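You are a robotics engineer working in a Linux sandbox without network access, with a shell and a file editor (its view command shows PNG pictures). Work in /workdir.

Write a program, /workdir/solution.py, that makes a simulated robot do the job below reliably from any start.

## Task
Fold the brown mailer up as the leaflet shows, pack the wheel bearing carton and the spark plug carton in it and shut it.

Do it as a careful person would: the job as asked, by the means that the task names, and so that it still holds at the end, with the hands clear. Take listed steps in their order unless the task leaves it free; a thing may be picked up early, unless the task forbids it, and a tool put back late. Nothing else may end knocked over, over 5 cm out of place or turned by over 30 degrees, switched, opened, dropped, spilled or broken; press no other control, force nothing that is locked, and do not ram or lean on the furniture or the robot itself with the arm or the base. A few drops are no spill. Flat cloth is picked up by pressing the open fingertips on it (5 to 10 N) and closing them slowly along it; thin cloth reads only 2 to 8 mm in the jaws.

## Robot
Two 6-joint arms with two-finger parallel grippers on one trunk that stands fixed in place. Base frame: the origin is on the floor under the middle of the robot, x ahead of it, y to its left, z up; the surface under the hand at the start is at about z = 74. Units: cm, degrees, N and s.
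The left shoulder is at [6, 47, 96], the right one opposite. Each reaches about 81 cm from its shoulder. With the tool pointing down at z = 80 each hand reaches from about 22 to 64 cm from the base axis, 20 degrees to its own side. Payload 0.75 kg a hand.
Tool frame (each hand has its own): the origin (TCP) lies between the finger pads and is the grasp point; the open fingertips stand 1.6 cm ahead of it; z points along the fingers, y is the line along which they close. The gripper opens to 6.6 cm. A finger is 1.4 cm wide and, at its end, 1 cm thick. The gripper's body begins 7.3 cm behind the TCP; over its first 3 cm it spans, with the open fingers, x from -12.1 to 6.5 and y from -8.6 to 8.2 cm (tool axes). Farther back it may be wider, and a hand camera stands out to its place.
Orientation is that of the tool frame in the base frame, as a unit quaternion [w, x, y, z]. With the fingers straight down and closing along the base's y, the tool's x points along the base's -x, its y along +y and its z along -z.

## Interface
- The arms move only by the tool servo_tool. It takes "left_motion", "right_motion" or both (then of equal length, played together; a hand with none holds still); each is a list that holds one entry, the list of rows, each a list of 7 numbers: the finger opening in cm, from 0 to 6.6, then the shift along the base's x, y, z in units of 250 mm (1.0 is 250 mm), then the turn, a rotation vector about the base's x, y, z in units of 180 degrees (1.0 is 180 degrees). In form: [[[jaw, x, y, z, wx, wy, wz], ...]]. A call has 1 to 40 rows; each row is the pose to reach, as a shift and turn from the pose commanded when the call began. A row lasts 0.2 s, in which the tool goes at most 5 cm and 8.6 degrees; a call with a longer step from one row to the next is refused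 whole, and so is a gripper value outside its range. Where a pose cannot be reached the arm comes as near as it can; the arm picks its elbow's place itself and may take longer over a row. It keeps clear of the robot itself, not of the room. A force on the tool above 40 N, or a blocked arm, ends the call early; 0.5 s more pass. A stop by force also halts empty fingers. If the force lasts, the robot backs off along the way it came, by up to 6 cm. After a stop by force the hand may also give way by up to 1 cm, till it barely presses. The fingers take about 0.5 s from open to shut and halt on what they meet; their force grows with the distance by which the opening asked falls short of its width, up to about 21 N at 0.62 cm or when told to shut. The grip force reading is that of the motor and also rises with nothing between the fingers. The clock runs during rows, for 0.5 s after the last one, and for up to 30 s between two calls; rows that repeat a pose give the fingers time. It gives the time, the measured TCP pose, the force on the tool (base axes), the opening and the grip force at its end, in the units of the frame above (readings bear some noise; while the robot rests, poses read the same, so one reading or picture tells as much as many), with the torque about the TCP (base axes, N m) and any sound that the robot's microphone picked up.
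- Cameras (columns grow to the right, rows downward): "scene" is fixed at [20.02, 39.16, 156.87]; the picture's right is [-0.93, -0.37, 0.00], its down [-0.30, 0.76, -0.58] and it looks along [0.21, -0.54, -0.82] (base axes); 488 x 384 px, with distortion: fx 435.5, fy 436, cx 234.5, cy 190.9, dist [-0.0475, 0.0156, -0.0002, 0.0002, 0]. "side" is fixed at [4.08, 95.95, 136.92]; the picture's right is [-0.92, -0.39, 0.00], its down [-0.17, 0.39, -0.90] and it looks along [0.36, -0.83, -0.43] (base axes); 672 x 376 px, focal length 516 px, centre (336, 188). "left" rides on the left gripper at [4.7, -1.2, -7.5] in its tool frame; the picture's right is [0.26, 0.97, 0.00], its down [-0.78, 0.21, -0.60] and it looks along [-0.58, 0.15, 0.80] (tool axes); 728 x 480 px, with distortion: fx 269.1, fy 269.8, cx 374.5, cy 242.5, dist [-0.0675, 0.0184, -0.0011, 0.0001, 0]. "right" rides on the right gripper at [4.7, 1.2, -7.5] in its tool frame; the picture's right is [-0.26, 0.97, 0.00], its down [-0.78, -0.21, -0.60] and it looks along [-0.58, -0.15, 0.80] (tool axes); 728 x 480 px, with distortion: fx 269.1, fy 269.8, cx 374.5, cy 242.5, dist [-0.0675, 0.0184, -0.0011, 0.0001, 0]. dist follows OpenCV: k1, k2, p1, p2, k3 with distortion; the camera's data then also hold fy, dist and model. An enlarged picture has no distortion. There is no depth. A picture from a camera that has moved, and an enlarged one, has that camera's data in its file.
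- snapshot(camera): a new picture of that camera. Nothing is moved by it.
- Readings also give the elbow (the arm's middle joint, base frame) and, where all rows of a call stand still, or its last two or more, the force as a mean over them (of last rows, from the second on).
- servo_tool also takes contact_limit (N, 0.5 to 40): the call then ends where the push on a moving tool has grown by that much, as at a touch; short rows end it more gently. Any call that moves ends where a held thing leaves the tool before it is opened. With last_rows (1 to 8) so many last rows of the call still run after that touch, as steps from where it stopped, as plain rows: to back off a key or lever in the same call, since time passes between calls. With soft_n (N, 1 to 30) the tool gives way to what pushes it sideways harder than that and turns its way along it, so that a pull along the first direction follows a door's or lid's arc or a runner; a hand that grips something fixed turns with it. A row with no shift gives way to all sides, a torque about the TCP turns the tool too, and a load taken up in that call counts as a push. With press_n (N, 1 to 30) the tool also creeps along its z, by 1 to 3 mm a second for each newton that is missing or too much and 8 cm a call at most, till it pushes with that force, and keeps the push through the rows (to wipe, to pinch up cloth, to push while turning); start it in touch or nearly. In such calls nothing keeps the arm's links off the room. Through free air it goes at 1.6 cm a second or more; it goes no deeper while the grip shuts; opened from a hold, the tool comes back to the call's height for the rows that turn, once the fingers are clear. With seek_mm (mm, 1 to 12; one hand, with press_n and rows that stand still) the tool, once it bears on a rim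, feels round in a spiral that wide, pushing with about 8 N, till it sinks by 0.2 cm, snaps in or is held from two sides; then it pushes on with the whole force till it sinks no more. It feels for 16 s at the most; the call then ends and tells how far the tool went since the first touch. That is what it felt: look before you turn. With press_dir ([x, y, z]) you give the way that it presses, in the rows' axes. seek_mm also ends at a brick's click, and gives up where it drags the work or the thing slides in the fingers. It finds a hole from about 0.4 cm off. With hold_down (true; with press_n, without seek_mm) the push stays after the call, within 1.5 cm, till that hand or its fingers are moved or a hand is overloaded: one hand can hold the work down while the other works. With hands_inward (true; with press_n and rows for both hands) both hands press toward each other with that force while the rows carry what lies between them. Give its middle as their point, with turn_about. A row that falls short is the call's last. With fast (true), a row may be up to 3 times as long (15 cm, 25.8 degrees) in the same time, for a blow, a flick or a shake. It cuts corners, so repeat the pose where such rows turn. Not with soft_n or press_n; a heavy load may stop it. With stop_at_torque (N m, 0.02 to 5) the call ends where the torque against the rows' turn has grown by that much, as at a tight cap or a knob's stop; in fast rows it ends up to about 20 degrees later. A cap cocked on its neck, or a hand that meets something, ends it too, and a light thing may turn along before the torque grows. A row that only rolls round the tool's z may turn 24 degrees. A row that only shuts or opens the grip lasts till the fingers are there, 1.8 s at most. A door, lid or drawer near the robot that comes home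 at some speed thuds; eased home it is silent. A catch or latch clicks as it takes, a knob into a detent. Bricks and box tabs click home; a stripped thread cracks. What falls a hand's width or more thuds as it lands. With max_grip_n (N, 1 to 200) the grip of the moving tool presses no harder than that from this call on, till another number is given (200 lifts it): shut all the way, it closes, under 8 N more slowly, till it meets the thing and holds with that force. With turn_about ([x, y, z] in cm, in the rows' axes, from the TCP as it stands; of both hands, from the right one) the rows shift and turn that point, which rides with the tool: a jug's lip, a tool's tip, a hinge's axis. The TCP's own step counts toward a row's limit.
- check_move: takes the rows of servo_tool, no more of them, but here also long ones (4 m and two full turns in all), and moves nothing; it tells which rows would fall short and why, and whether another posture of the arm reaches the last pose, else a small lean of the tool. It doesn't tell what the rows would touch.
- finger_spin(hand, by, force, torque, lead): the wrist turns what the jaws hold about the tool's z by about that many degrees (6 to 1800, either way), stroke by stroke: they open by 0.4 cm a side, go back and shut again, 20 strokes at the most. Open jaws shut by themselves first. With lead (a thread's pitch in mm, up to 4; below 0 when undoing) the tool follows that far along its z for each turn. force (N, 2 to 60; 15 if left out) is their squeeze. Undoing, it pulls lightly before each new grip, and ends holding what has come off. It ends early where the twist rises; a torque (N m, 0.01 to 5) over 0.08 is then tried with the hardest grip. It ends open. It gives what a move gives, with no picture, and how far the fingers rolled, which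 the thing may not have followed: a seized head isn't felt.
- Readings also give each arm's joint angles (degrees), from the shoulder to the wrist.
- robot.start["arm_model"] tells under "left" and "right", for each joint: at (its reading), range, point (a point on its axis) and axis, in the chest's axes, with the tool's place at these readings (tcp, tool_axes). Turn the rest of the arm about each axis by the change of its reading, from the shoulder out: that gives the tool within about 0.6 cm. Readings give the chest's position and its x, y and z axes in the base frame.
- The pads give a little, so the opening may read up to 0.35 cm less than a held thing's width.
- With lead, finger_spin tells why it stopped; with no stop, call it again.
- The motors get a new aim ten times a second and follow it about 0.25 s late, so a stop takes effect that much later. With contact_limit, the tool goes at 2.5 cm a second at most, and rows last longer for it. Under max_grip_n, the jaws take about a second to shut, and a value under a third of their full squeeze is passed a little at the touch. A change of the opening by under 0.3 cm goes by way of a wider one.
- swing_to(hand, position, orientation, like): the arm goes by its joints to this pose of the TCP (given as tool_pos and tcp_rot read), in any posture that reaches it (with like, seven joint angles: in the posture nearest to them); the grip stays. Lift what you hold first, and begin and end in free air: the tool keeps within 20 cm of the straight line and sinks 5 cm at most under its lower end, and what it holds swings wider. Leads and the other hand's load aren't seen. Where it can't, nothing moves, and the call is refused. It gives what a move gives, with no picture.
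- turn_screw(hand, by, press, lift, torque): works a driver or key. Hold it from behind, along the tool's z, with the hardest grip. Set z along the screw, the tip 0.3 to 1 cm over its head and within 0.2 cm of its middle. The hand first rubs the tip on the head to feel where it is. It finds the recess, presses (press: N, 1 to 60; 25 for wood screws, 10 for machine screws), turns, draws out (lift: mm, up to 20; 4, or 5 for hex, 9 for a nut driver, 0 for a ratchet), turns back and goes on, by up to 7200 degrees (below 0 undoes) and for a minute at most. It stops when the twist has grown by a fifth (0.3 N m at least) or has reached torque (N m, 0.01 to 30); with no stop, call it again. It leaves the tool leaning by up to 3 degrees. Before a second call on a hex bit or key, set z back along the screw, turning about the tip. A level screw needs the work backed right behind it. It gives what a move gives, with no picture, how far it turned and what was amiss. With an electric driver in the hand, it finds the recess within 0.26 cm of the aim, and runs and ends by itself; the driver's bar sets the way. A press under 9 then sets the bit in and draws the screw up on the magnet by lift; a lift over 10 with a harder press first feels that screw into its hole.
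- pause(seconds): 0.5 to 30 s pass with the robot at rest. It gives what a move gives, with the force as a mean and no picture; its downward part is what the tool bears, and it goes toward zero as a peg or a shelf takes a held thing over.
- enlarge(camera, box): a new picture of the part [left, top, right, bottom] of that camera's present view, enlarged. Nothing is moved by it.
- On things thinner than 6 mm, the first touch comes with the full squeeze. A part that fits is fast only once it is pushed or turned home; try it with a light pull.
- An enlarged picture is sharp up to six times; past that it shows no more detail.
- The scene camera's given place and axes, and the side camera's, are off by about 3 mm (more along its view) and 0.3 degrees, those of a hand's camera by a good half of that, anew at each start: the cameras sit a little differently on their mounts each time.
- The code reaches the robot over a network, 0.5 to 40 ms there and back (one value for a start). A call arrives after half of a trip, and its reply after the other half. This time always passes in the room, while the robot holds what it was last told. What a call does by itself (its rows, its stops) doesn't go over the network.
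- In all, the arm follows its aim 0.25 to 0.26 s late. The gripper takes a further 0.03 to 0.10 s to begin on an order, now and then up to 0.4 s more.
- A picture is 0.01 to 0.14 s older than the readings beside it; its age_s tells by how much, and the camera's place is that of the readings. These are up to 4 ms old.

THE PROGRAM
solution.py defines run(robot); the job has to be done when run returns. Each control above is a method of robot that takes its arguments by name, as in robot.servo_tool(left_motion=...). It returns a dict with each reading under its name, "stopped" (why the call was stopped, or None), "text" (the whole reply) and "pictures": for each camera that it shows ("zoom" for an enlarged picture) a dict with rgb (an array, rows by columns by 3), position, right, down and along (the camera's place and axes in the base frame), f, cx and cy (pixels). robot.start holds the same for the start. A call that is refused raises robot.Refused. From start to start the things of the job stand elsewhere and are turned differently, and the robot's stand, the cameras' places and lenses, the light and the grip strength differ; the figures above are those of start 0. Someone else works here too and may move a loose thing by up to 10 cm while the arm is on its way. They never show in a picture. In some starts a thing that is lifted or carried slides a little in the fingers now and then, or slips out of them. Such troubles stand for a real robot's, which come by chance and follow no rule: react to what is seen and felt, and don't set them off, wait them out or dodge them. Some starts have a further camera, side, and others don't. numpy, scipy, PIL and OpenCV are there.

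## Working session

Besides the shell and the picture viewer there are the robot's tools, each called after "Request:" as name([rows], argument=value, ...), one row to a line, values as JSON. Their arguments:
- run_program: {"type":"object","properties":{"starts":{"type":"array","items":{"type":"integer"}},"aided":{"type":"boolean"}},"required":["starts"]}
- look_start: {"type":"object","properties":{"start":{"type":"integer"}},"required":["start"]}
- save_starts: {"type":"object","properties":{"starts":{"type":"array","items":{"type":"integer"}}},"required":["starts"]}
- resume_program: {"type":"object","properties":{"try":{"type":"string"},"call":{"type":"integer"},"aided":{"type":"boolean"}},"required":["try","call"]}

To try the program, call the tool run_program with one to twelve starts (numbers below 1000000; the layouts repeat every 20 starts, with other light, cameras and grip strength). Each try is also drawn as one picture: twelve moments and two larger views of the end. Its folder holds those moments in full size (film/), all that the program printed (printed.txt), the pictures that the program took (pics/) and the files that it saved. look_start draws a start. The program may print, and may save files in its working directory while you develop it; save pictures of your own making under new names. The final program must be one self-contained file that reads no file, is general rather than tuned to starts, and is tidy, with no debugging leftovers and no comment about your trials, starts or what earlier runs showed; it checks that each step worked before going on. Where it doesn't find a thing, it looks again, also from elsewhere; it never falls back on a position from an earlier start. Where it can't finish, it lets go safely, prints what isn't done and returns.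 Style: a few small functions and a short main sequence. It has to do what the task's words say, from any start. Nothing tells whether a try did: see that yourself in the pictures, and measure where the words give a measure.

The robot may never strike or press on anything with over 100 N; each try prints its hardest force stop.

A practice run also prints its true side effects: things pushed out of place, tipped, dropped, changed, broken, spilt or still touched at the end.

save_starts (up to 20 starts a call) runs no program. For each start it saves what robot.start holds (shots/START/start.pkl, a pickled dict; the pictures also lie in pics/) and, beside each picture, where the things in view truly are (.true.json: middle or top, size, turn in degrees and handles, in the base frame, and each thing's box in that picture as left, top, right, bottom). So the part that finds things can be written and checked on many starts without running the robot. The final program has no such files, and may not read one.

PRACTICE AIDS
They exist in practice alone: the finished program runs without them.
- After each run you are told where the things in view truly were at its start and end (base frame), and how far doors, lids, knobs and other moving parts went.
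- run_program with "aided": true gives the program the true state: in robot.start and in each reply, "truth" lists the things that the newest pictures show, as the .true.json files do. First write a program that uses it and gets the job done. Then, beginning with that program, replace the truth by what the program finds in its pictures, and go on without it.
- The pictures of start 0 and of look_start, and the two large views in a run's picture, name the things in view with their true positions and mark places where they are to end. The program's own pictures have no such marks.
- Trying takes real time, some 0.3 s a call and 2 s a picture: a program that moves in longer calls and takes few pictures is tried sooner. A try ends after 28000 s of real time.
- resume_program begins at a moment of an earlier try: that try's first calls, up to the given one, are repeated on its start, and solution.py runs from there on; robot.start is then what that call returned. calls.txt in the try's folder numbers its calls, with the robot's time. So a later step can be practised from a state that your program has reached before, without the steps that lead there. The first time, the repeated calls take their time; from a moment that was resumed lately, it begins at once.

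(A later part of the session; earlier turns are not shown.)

```bash
cd /workdir && cat dev/x.py dev/y.py dev/steps.py
```

```text
OFFS={18:([0.12,-0.19,0.1,0.53,-0.66,-2.82],[1.28,0.14,0.33,-2.15,-1.92,-0.6]),4:([-0.05,0.17,-0.19,0.22,-0.03,-2.69],[-0.22,-0.18,0.61,1.04,-0.92,1.98])}
def setup(robot,s):
    b=Bot(robot)
    for a,o in zip(b.arm.values(),OFFS[s]): a.off=A(o); a.goal=a.pose()
    return b
def near(h,p,R,alts=(0,180)):
    return min((R@rz(a) for a in alts),key=lambda R:abs(ik(h,p,R)[0][5]+ik(h,p,R)[0][3]*.5))
def cs(a): return np.cos(np.radians(a)),np.sin(np.radians(a))
def touch(b,h,p,depth=.2,R=None,jaw=None):
    p=A(p,float); b.go(**{h:(p+3*UP,R,jaw)},step=3.5)
    for z in (1.6,.7): b.go(**{h:(p+z*UP,)},step=.7)
    b.go(**{h:(p-depth*UP,)},step=.4,free=False)
def which(robot):
    m=[t for t in robot.start['truth'] if t['name']=='brown mailer'][0]; return 18 if abs(m['yaw']+94)<2 else 4
def pad(): print(' \n'*1200)
class Fail(Exception): pass
class Box:
    def __init__(s,b): s.b=b; s.st=true_state(b.truth) if 'brown mailer' in b.truth else {}
    def look(s,tag='',z=True,rad=20,cam='scene',at=(0,3,4)):
        if z: s.b.zoom(cam,s.at(*at),rad)
        if not DRY: print(tag,'t%.0f'%s.b.r['t'],end=''); s.st=s.b.ghost=s.b.angles()
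        else: print(tag)
        return s.st
    def peek(s,tag='',**kw):
        st=s.st; s.b.show(tag); r=s.look('',**kw); s.st=st; return r
    def expect(s,**kw):
        if DRY: s.st.update(kw); s.b.ghost=s.st
    def at(s,u,v,z=0): return app(place(s.st)['base'],[u,v,z-THICK/2])
    def dir(s,*d): return rz(s.st['yaw'])@unit(d)
    def on(s,panel,**kw): return place({**s.st,**kw})[panel]
def low(R,jaw=0): return .6*abs(R[2,0])+(.9+jaw/2)*abs(R[2,1])
def outward(h,p,lean):
    d=unit([p[0]-6,p[1]-47*SIDE[h]]); return aim(h,p,d*lean)
def lift(b,*hs,to=5):
    w={h:(A([*p[:2],TABLE+to]),) for h in hs if (p:=b.arm[h].goal[0])[2]<TABLE+to}
    if w: b.go(**w,step=3)
def hold(b,m,h,u,v,R=None,depth=.7,lean=15,over=5):
    p=m.at(u,v,.16); R=outward(h,p,lean) if R is None else R
    move(b,h,p+4*UP,R,0,over); touch(b,h,p+low(R)*UP,depth,R,0)
def move(b,h,p,R,jaw,over=0):
    lift(b,h,to=over); up=A([*p[:2],max(p[2],TABLE+over)])
    b.go(**{h:[(*w,jaw) for w in swing(b,h,up,R)]+[(p,R,jaw)]},step=3.5,turn=8)
def swing(b,h,p,R):
    p0,R0=b.arm[h].goal; q0,q1=(ik(h,x-TIP*r[:,2],r)[0] for x,r in((p0,R0),(p,R))); n=int(np.abs(q1-q0).max()/25)+1
    return [(p0+(p-p0)*t,fk(h,q0+(q1-q0)*t)[1]) for t in np.arange(1,n+1)/n]
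def wait(b,s): b.r=b.robot.pause(seconds=s); b.note(b.r)
class Count:
    def __init__(s,r,n): s.r=r; s.n=n; s.start=r.start
    def __getattr__(s,k):
        def f(**kw): s.n+=1; return getattr(s.r,k)(**kw)
        return f
def run(robot):
    b=Bot(robot); m=Box(b); first=0
    if RESUME:
        import base64; d=pickle.loads(base64.b64decode(RESUME))
        for h,a in b.arm.items(): a.__dict__.update(d['arm'][h])
        b.truth=d['truth']; m.st=d['st']; b.cams=d['cams']; first=d['next']; b.robot=Count(robot,d['n']); m.expect()
    else:
        for a,o in zip(b.arm.values(),OFFS[which(robot)]): a.off=A(o); a.goal=a.pose()
        b.robot=Count(robot,0)
    try:
        for i,(f,*args) in list(enumerate(STEPS))[first:]:
            print('=====',f.__name__,args); f(b,m,*args)
            if not DRY:
                cams={k:{**c,'rgb':np.zeros(c['rgb'].shape[:2]+(0,),np.uint8)} for k,c in b.cams.items()}
                pickle.dump(dict(arm={h:a.__dict__ for h,a in b.arm.items()},truth=b.truth,st=m.st,cams=cams,next=i+1,n=b.robot.n),open(f'mark{i}.pkl','wb')); print('MARK',i,'call',b.robot.n)
    except Fail as e: print('FAILED',e)
    pad()
RESUME=None
HOME=(36.5,0.,-90.)
def align(b,m):
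    for _ in range(8):
        st=m.st; turn=(HOME[2]-st['yaw']+180)%360-180
        if abs(turn)<3 and np.hypot(st['x']-HOME[0],st['y']-HOME[1])<.8: return
        turn/=np.ceil(abs(turn)/50); c0=m.at(0,3.5,.16); c1=A([HOME[0]+3.5,HOME[1],c0[2]])
        def track(uv): return [c0+(c1-c0)*t+rz(turn*t)@(m.at(*uv,.16)-c0) for t in np.linspace(0,1,7)]
        spots=[(s*u,v) for s in(-1,1) for u,v in((12.5,0),(17.5,0),(6,-7.5),(5.5,16),(4,22))]
        def cost(pair):
            l,r=(A(track(p)) for p in pair)
            far=max(np.hypot(l[:,0]-6,l[:,1]-47).max(),np.hypot(r[:,0]-6,r[:,1]+47).max())
            return max(0,24-(l-r)[:,1].min())+max(0,far-60)+max(0,27-min(l[:,0].min(),r[:,0].min()))+.01*np.abs(l+r-2*c1)[3].sum()+.01*np.linalg.norm(l-r,axis=1)[0]
        pair=min(((p,q) for p in spots for q in spots),key=cost)
        way={h:[(p+low(R:=outward(h,p,10))*UP,R,0) for p in track(uv)] for h,uv in zip(SIDE,pair)}
        at=lambda z,i=0:{h:(w[i][0]+z*UP,*w[i][1:]) for h,w in way.items()}
        b.go(**at(4),step=3.5); b.go(**at(1),step=.7); b.go(**at(-.65),step=.5,free=False)
        b.go(**{h:[(p-.65*UP,R,j) for p,R,j in w] for h,w in way.items()},step=.8,free=False); b.show('dragged')
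        b.go(**at(4,-1),step=1.5); m.expect(x=(c1-3.5*rz(turn)@m.dir(0,1,0))[0],y=(c1-3.5*rz(turn)@m.dir(0,1,0))[1],yaw=st['yaw']+turn); m.look('aligned')
    raise Fail('align')
def hook(b,m,h,name,edge,end,goal,over=5):
    _,at,ax,_=PANELS[name]; a=b.arm[h]
    for pre in (.9,1.1,.8,1.3,1):
        b.zoom('scene',m.at(*edge),12); m.look('',False)
        T=m.on(name); out=m.dir(-ax[1],ax[0],0); L=(A(edge)-at)@[-ax[1],ax[0]]; O=app(T,[*edge,0])-L*out; O[2]=TABLE; j=5.0
        R0=near(h,O,frame(-UP,out))
        def pose(t,r,tilt,j,dz=0):
            R=rv(np.cross(UP,out)*tilt)@R0; c,s=cs(tilt); y=c*out-s*UP; c,s=cs(t)
            return O+(r*c+.08*s)*out+(r*s+dz)*UP-y*j/2,R,j
        arc=lambda ts:[pose(t,L-pre,3+min(t,50)*.25,j) for t in ts]
        p,R,_=pose(0,L+.7,3,6.6); move(b,h,p+3*UP,R,6.6,over); touch(b,h,p,.15,R,6.6)
        b.go(**{h:[pose(0,L-pre,3,j,-.15)]*2},step=.5,free=False); b.show('in g%.1f'%a.grip,[h])
        b.go(**{h:arc([2,5,9,*np.arange(15,end,10),end])},step=.5,free=False); m.look('hooked',False)
        p,R,_=pose(end*.6,L+1.5,12,j); b.go(**{h:[(p,R),(p+4*UP,R,6.6)]}); m.look('let go',False)
        if goal(m.st) or DRY: return True
    raise Fail(name)
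def wing_grip(m,back,w,d=0,j=.2,tip=0):
    c,s=cs(np.interp(back+tip,(10,100),(0,26))); Q=rv(m.dir(1,0,0)*tip); O=m.at(0,-4.6)
    T=hom(Q,O-Q@O)@m.on('wingR',back=back,wingR=w,lid=0); z=T[:3,:3]@[-c,-s,0]
    return app(T,[10.2,15.3,0])-z*d,framex(z,T[:3,:3]@[0,1,0]),j
def fork(b,m):
    m.look(at=(5,11,3),rad=14); p,R,_=wing_grip(m,0,45,5); move(b,'right',p,R,3,10)
    b.go(right=wing_grip(m,0,45,0,3),step=1); b.settle('right'); b.go(right=wing_grip(m,0,45),free=False)
def wing(b,m):
    hold(b,m,'left',-7,15.5,depth=1,over=5,lean=24)
    hook(b,m,'right','wingR',(12.82,15.8),85,lambda st:st['wingR']>25); m.expect(wingR=40)
def prime(b,m):
    hold(b,m,'left',1,-6,depth=.9); fork(b,m)
    b.go(right=[wing_grip(m,0,45,tip=t) for t in range(5,51,5)],free=False); m.peek('tipped',at=(0,0,4),rad=16)
    b.go(right=[wing_grip(m,0,45,tip=t) for t in (40,30,20)],free=False)
    b.go(right=[wing_grip(m,0,45,0,3,20),wing_grip(m,0,45,5,3,20)]); lift(b,'left'); m.expect(front=12); m.look('primed',at=(0,0,4),rad=16)
    if m.st['front']<3: raise Fail('prime')
def front(b,m):
    hold(b,m,'left',-.5,1,framex(m.dir(.85,0,-1),m.dir(-1,-.1,0)),depth=1.1); m.look('held',at=(3,-5,2),rad=12)
    h='right'; out=m.dir(0,-1,0); L=5.85; O=m.at(4.2,-4.6,.08)
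    def tool(tilt,lean): return rv(np.cross(UP,out)*tilt)@rv(-out*lean)@framex(-UP,m.dir(-1,0,0))
    def pose(t,r,j=4,z=None):
        tilt=np.interp(t,(0,50),(8,18)); c,s=cs(tilt); y=c*out-s*UP; c,s=cs(t)
        return O+(r*c+.08*s)*out+(r*s if z is None else z)*UP-y*j/2,tool(tilt,np.interp(t,(10,60),(0,15))),j
    def pinch(t,j=0): c,s=cs(t); return O+3.4*(c*out+s*UP),tool(90-t,np.interp(t,(90,140),(15,28))),j
    p,R,_=pose(0,L+.9,6,.3); move(b,h,p+3*UP,R,6,8); b.go(right=(p,),step=.7)
    b.go(right=pose(0,L-.6,5,.3),step=.5,free=False)
    b.go(right=[pose(t,L-1.2,5 if t<25 else 4 if t<35 else 3) for t in (10,15,20,30,40,50,60,68)],step=.5,free=False)
    if m.peek('68',z=False)['front']<40 and not DRY: raise Fail('front')
    b.go(right=[pinch(72,1.5),pinch(72),pinch(72)],step=.7,free=False); m.peek('pinched g%.1f'%b.arm[h].grip,z=False)
    p=b.arm['left'].goal[0]; b.go(left=[(p+m.dir(-.5,0,1)*3,),(m.at(-18,0,10),)])
    b.go(right=[pinch(t) for t in (80,90,100,110,120,130,141)],step=.8,free=False); m.peek('135',z=False); wait(b,15); b.go(right=[pinch(t) for t in(130,120,105,88)],step=1,free=False)
    p,R,_=pinch(88); b.go(right=[(p,R,3),(p-5*R[:,2],R,3),(m.at(18,0,10),)]); m.expect(front=88); m.look('front')
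def back(b,m):
    hold(b,m,'left',-1.5,-.5,framex(m.dir(.2,.3,-1),m.dir(.4,1,0)),over=10); fork(b,m)
    way=lambda t,j=.2:wing_grip(m,t,np.interp(t,(0,30,140),(45,45,-12)),j=j)
    m.expect(back=95,wingR=15); b.go(right=[way(t) for t in range(5,101,5)],free=False)
    if m.peek('100',at=(3,3,5),rad=16)['back']<80: raise Fail('back')
    b.go(right=way(100,0),free=False)
    p=b.arm['left'].goal[0]; b.go(left=[(p+m.dir(-.2,-.2,1)*7,),(m.at(-24,-5,12),)]); b.ghost=None
    b.go(right=[way(t,0) for t in range(105,141,5)],free=False); m.peek('top',at=(3,3,5),rad=16)
    wait(b,15)
    b.go(right=[wing_grip(m,t,w,j=0) for t,w in ((130,-8),(120,-2),(110,2),(100,4),(88,4))],free=False); m.peek('back',z=False)
    p,R,_=wing_grip(m,88,4); b.go(right=[(p,R,4),(p-6*R[:,2],R,4)]); m.expect(back=76,wingR=0); m.look('free',at=(0,3,4),rad=14)
def hand_of(s): return 'right' if s>0 else 'left'
def clamp(b,m,s):
    """hand of side s pinches the front wall"""
    h=hand_of(s); c,n=cs(28); Q=rv(m.dir(1,0,0)*4); R=Q@framex(m.dir(-s*n,0,-c),m.dir(-s,0,0)); p=app(m.on('front'),[s*4.5,-8.5,0])
    move(b,h,p+5*UP,R,3,10); b.go(**{h:(p,)},step=1); b.settle(h); b.go(**{h:[(p,R,0),(app(m.on('front',front=86),[s*4.5,-8.5,0]),)]},free=False); m.look('clamp g%.1f'%b.arm[h].grip,False)
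    home=(37.5,-4.,-90.) if s>0 else (37.5,1.,-90.)
    if abs(home[2]-m.st['yaw'])>3 or np.hypot(m.st['x']-home[0],m.st['y']-home[1])>1: recentre(b,m,h,home)
    b.go(**{h:(b.arm[h].goal[0]-.7*UP,)},step=.5,free=False); b.show('pressed',[h])
def unclamp(b,m,s):
    h=hand_of(s); p,R=b.arm[h].goal; p=p+.5*UP; b.go(**{h:(p,)},step=.5,free=False); b.go(**{h:[(p,R,3),(p+7*UP,R,3),(m.at(s*22,-5,12),)]})
def ear(b,m,s,f,top=150):
    h=hand_of(s); name=('bear' if f>0 else 'fear')+('R' if s>0 else 'L')
    def pose(t,r=3,z=2.3):
        az=np.interp(t,(30,110),(0,35 if f>0 else 22)); c,n=cs(az); R=framex(m.dir(-s*c,n,-1),-UP)
        c,n=cs(t); e=m.dir(s*c,-f*n,0); N=m.dir(s*n,f*c,0)
        return m.at(s*8.34,f*4.6,z)+r*e+N*(.08+.5*abs(N@R[:,0])+.9*abs(N@R[:,1])),R,0
    p,R,_=pose(-25); move(b,h,p+m.dir(s,0,1)*6,R,0,8); b.go(**{h:(p,)},step=1.5)
    b.go(**{h:[pose(t) for t in (*range(-10,top,20),top)]},step=.6,free=False); m.peek(name,at=(s*8,0,4),rad=12); wait(b,15)
    b.go(**{h:[pose(120),pose(85),(m.at(s*16,0,7),pose(100)[1])]}); m.expect(**{name:88}); m.look(name,z=False)
def ears(b,m,s):
    clamp(b,m,-s); m.look('clamped',at=(s*8,0,4),rad=12)
    for f in(-1,1): ear(b,m,s,f,145 if f<0 else 153)
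def raise_side(b,m,s):
    h=hand_of(s); g=hand_of(-s); k='R' if s>0 else 'L'; out=m.dir(s,0,0); O=m.at(s*8.58,-2); R=rv(np.cross(UP,out)*30)@framex(-UP,m.dir(0,-1,0)); j=5
    def pose(t,r):
        c,n=cs(30); y=c*out-n*UP; c,n=cs(t)
        return O+r*(c*out+n*UP)-y*j/2,R,j
    low=b.arm[g].goal[0]; p=pose(3.3,14)[0]; move(b,h,p+3*UP,R,j,9)
    b.go(**{g:(low+2.7*UP,),h:(p,)},step=.7,free=False); m.peek('lifted',at=(s*12,0,2),rad=12)
    b.go(**{h:pose(4,11.1)},step=.5,free=False); m.peek('under',at=(s*12,0,2),rad=12)
    b.go(**{g:(low,),h:pose(12,10.6)},step=.5,free=False)
    b.go(**{h:[pose(*w) for w in((25,9.8),(35,9.2))]},step=.5,free=False); m.peek('35',at=(s*10,0,4),rad=12)
    b.go(**{h:[pose(*w) for w in((50,8.5),(65,8),(85,7.7))]},step=.6,free=False); m.peek('85',at=(s*10,0,4),rad=12); wait(b,10)
    b.go(**{h:[pose(*w) for w in((70,8),(45,9),(30,13.5),(40,18))]}); m.expect(**{'outer'+k:50,'top'+k:20,'inner'+k:10}); m.look('raised',at=(s*10,0,4),rad=12)
def roll_side(b,m,s):
    h=hand_of(s); k='R' if s>0 else 'L'
    def pose(u,z,tilt,j,v=-1.5):
        c,n=cs(tilt); y=m.dir(s*c,0,-n); R=rv(m.dir(12,0,0)*12)@framex(m.dir(-s*n,0,-c),m.dir(0,1,0))
        return m.at(s*u,v,z)+y*j/2,R,j
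    p,R,_=pose(19,6,15,0); move(b,h,p+m.dir(s,0,1)*4,R,0,12); b.go(**{h:(p,)},step=1.5)
    look=lambda t:m.peek(t,at=(s*8,0,5),rad=11)
    b.go(**{h:[pose(*w) for w in((15,6,17,0),(11.5,7.7,20,0),(8.5,8.5,22,0))]},step=.6,free=False); look('up')
    b.go(**{h:[pose(*w) for w in((7,8.7,24,1.5),(6.3,8.4,25,3),(5.4,7.6,26,4.5),(4.8,6.8,26,4.5))]},step=.6,free=False); look('over')
    b.go(**{h:[pose(*w) for w in((4.4,5.4,15,4.5),(4.25,4,0,4.5))]},step=.5,free=False); look('down')
    b.go(**{h:[pose(*w) for w in((4.75,3.4,0,4),(5.25,3,0,3.5),(5.75,2.6,0,3),(6.25,2.3,0,2.5),(7.2,2.3,0,1.5))]},step=.5,free=False); look('in')
    b.go(**{h:[pose(8.33,2.3,0,0)]*3},step=.5,free=False); look('pinched')
    p,R,_=pose(8.33,2.3,0,0); b.go(**{h:[(p,R,3),(p-7*R[:,2],R,3),(m.at(s*22,-5,12),)]}); m.expect(**{n+k:90 for n in('outer','top','inner')}); m.look('left',at=(s*8,0,5),rad=11)
def sound(b): return [l for l in b.r['text'].split('\n') if 'sound' in l or 'click' in l or 'heard' in l]
CARTONS={'spark plug carton':(8.8,2.2,2.0),'wheel bearing carton':(4.3,4.3,1.6)}
def strain(h,p,R):
    q,D=ik(h,p-TIP*R[:,2],R)
    return max(0,D-57)+max(0,abs(q[5])-130)/10+max(0,abs(q[3])-100)/10+max(0,q[4]-115)/3+max(0,25-q[4])/5+abs(q[5])/500
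def carry(b,m,name,to,yaw):
    b.snap('scene'); t=b.truth[name]; h='right'; size=CARTONS[name]; p=A([*t['centre'][:2],TABLE+.35]); to=A([*to,p[2]+.1]); n=90 if size[0]==size[1] else 180
    opts=[(rv((y:=rz(t['yaw']+a)@[0,1,0])*lean)@frame(-UP,y),rz(yaw-t['yaw']+k),lean) for a in range(0,360,n) for k in range(0,360,n) for lean in(0,10,-10,20,-20,30,-30)]
    R,Q,_=min(opts,key=lambda o:strain(h,p,o[0])+strain(h,to,o[1]@o[0])+abs(o[2])*.02)
    j=min(6.6,size[1]+2.6); p[2]+=low(R)*.7; to[2]+=low(R)*.7
    move(b,h,p+4*UP,R,j,7); b.go(right=(p,),step=1); b.settle(h); b.go(right=[(p,R,0)]*2,free=False); b.show('gripped g%.1f'%b.arm[h].grip,[h])
    if not b.go(right=(p+3*UP,),step=.7) or b.arm[h].opening<1 and not DRY: b.go(right=[(None,None,j),(p+7*UP,)]); return carry(b,m,name,to[:2],yaw)
    move(b,h,to+2*UP,Q@R,0,7); b.go(right=(to,),step=.7); b.go(right=[(to,Q@R,j)]*2+[(to+6*UP,)])
def clear(b,m):
    carry(b,m,'wheel bearing carton',(28,-26),0); carry(b,m,'spark plug carton',(46,-27),0)
def recentre(b,m,h,HOME):
    p,R=b.arm[h].goal; Q=rz(HOME[2]-m.st['yaw']); b.go(**{h:(A([*HOME[:2],TABLE])+Q@(p-m.at(0,0)),Q@R)},step=.7,turn=3,free=False)
    m.expect(x=HOME[0],y=HOME[1],yaw=HOME[2]); m.look('recentred')
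def swap(b,m,s): unclamp(b,m,-s); clamp(b,m,s)
def put(b,m,name,u,v,turn,lean,j):
    b.snap('scene'); t=b.truth[name]; h='right'; size=CARTONS[name]; p=A([*t['centre'][:2],TABLE+.3]); n=90 if size[0]==size[1] else 180
    y=rz(turn)@m.dir(0,1,0); R1=rv(m.dir(1,0,0)*lean)@(framex(-UP,m.dir(0,1,0)) if lean else near(h,m.at(u,v),frame(-UP,y))); yaw=np.degrees(np.arctan2(R1[1,1],R1[0,1]))-90
    R=min((rz(t['yaw']+a-yaw)@R1 for a in range(0,360,n)),key=lambda R:strain(h,p,R)); p[2]+=low(R)*.7; to=m.at(u,v,p[2]-TABLE+.3)
    move(b,h,p+4*UP,R,min(6.6,size[1]+2.6),10); b.go(right=(p,),step=1); b.settle(h); b.go(right=[(p,R,0)]*2,free=False); b.show('gripped g%.1f'%b.arm[h].grip,[h])
    b.go(right=(p+3*UP,),step=.7); move(b,h,m.at(24,-5,9),R1,0,9); b.go(right=(to+8*UP-m.dir(0,1,0)*1.5,)); b.go(right=[(to+4*UP,),(to,)],step=.7); m.peek('placed',rad=13)
    b.go(right=[(to,R1,j)]*2+[(to+4*UP,),(to+8*UP-m.dir(0,1,0)*2,)],step=1); b.go(right=(m.at(24,-5,10),)); m.look('packed',rad=13); print(b.truth[name])
def pack(b,m):
    unclamp(b,m,1); m.look('free',rad=13); put(b,m,'spark plug carton',-2,-1.1,-15,0,2.9); put(b,m,'wheel bearing carton',2.9,2,0,18,5)
def tuck(b,m):
    clamp(b,m,-1); h='right'
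    def pose(t,j=0,d=0,**kw):
        T=m.on('tuck',tuck=t,**kw); c,n=cs(68); R=T[:3,:3]@framex([-n,-c,0],[0,1,0])
        return app(T,[4.6,22.0,0])-d*R[:,2],R,j
    p,R,_=pose(0,4,6); move(b,h,p+m.dir(1,0,0)*6,R,4,16); b.go(right=pose(0,4),step=1); b.settle(h); b.go(right=[pose(0)]*2,free=False); m.peek('got g%.1f'%b.arm[h].grip,at=(0,3,10),rad=14)
    b.go(right=[pose(t) for t in range(10,101,10)],step=.7,free=False); m.peek('bent',at=(0,3,10),rad=14)
    b.go(right=[pose(t) for t in (85,70,55)],step=.7,free=False); b.go(right=[pose(55,3),pose(55,3,7)]); m.expect(tuck=55); m.look('tuck',at=(0,3,10),rad=14)
def fold_wing(b,m,s,top=155):
    h=hand_of(s); name='wing'+('R' if s>0 else 'L')
    def pose(u,z,j,**kw):
        """inner face of the front finger at u, z before the lid"""
        T=m.on('lid',**kw); c,n=cs(65); R=T[:3,:3]@framex([-s*n,-c,0],[0,-1,0])
        return app(T,[s*u,15.2,z-j/2]),R,j
    fwd=dict(back=88,lid=4)
    p,R,_=pose(12,-4,1); move(b,h,p+m.dir(s,0,0)*6,R,1,12); b.go(**{h:(p,)},step=1.5)
    b.go(**{h:[pose(11.6,-.5,1,**fwd),pose(11,1.2,2,**fwd),pose(9.8,2.4,3.2,**fwd),pose(8.3,3,4,**fwd)]},step=.6,free=False); m.peek('90',at=(s*5,3,10),rad=12)
    b.go(**{h:[pose(6.5,3.1,3.8,back=86),pose(5,3,3.5,back=86),pose(3,2.9,3.2,back=86)]},step=.6,free=False); m.peek('140',at=(s*5,3,10),rad=12)
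    j=5.05*cs(top)[1]+.1; b.go(**{h:[pose(2.5,j-.1,j,back=86)]*2},step=.6,free=False); m.peek('top',at=(s*5,3,10),rad=12); wait(b,12)
    b.go(**{h:[pose(3,3.2,3.8,back=86),pose(9,3.2,4.5,back=86),pose(15,3.2,4.5,back=86)]},step=1); m.expect(**{name:92}); m.look(name,at=(0,3,10),rad=14)
STEPS=[(clear,),(align,),(wing,),(prime,),(front,),(back,),(ears,-1),(unclamp,1),(ears,1),(raise_side,1),(roll_side,1),(swap,1),(raise_side,-1),(roll_side,-1),(pack,),(tuck,),(fold_wing,1),(swap,1),(fold_wing,-1)]
```

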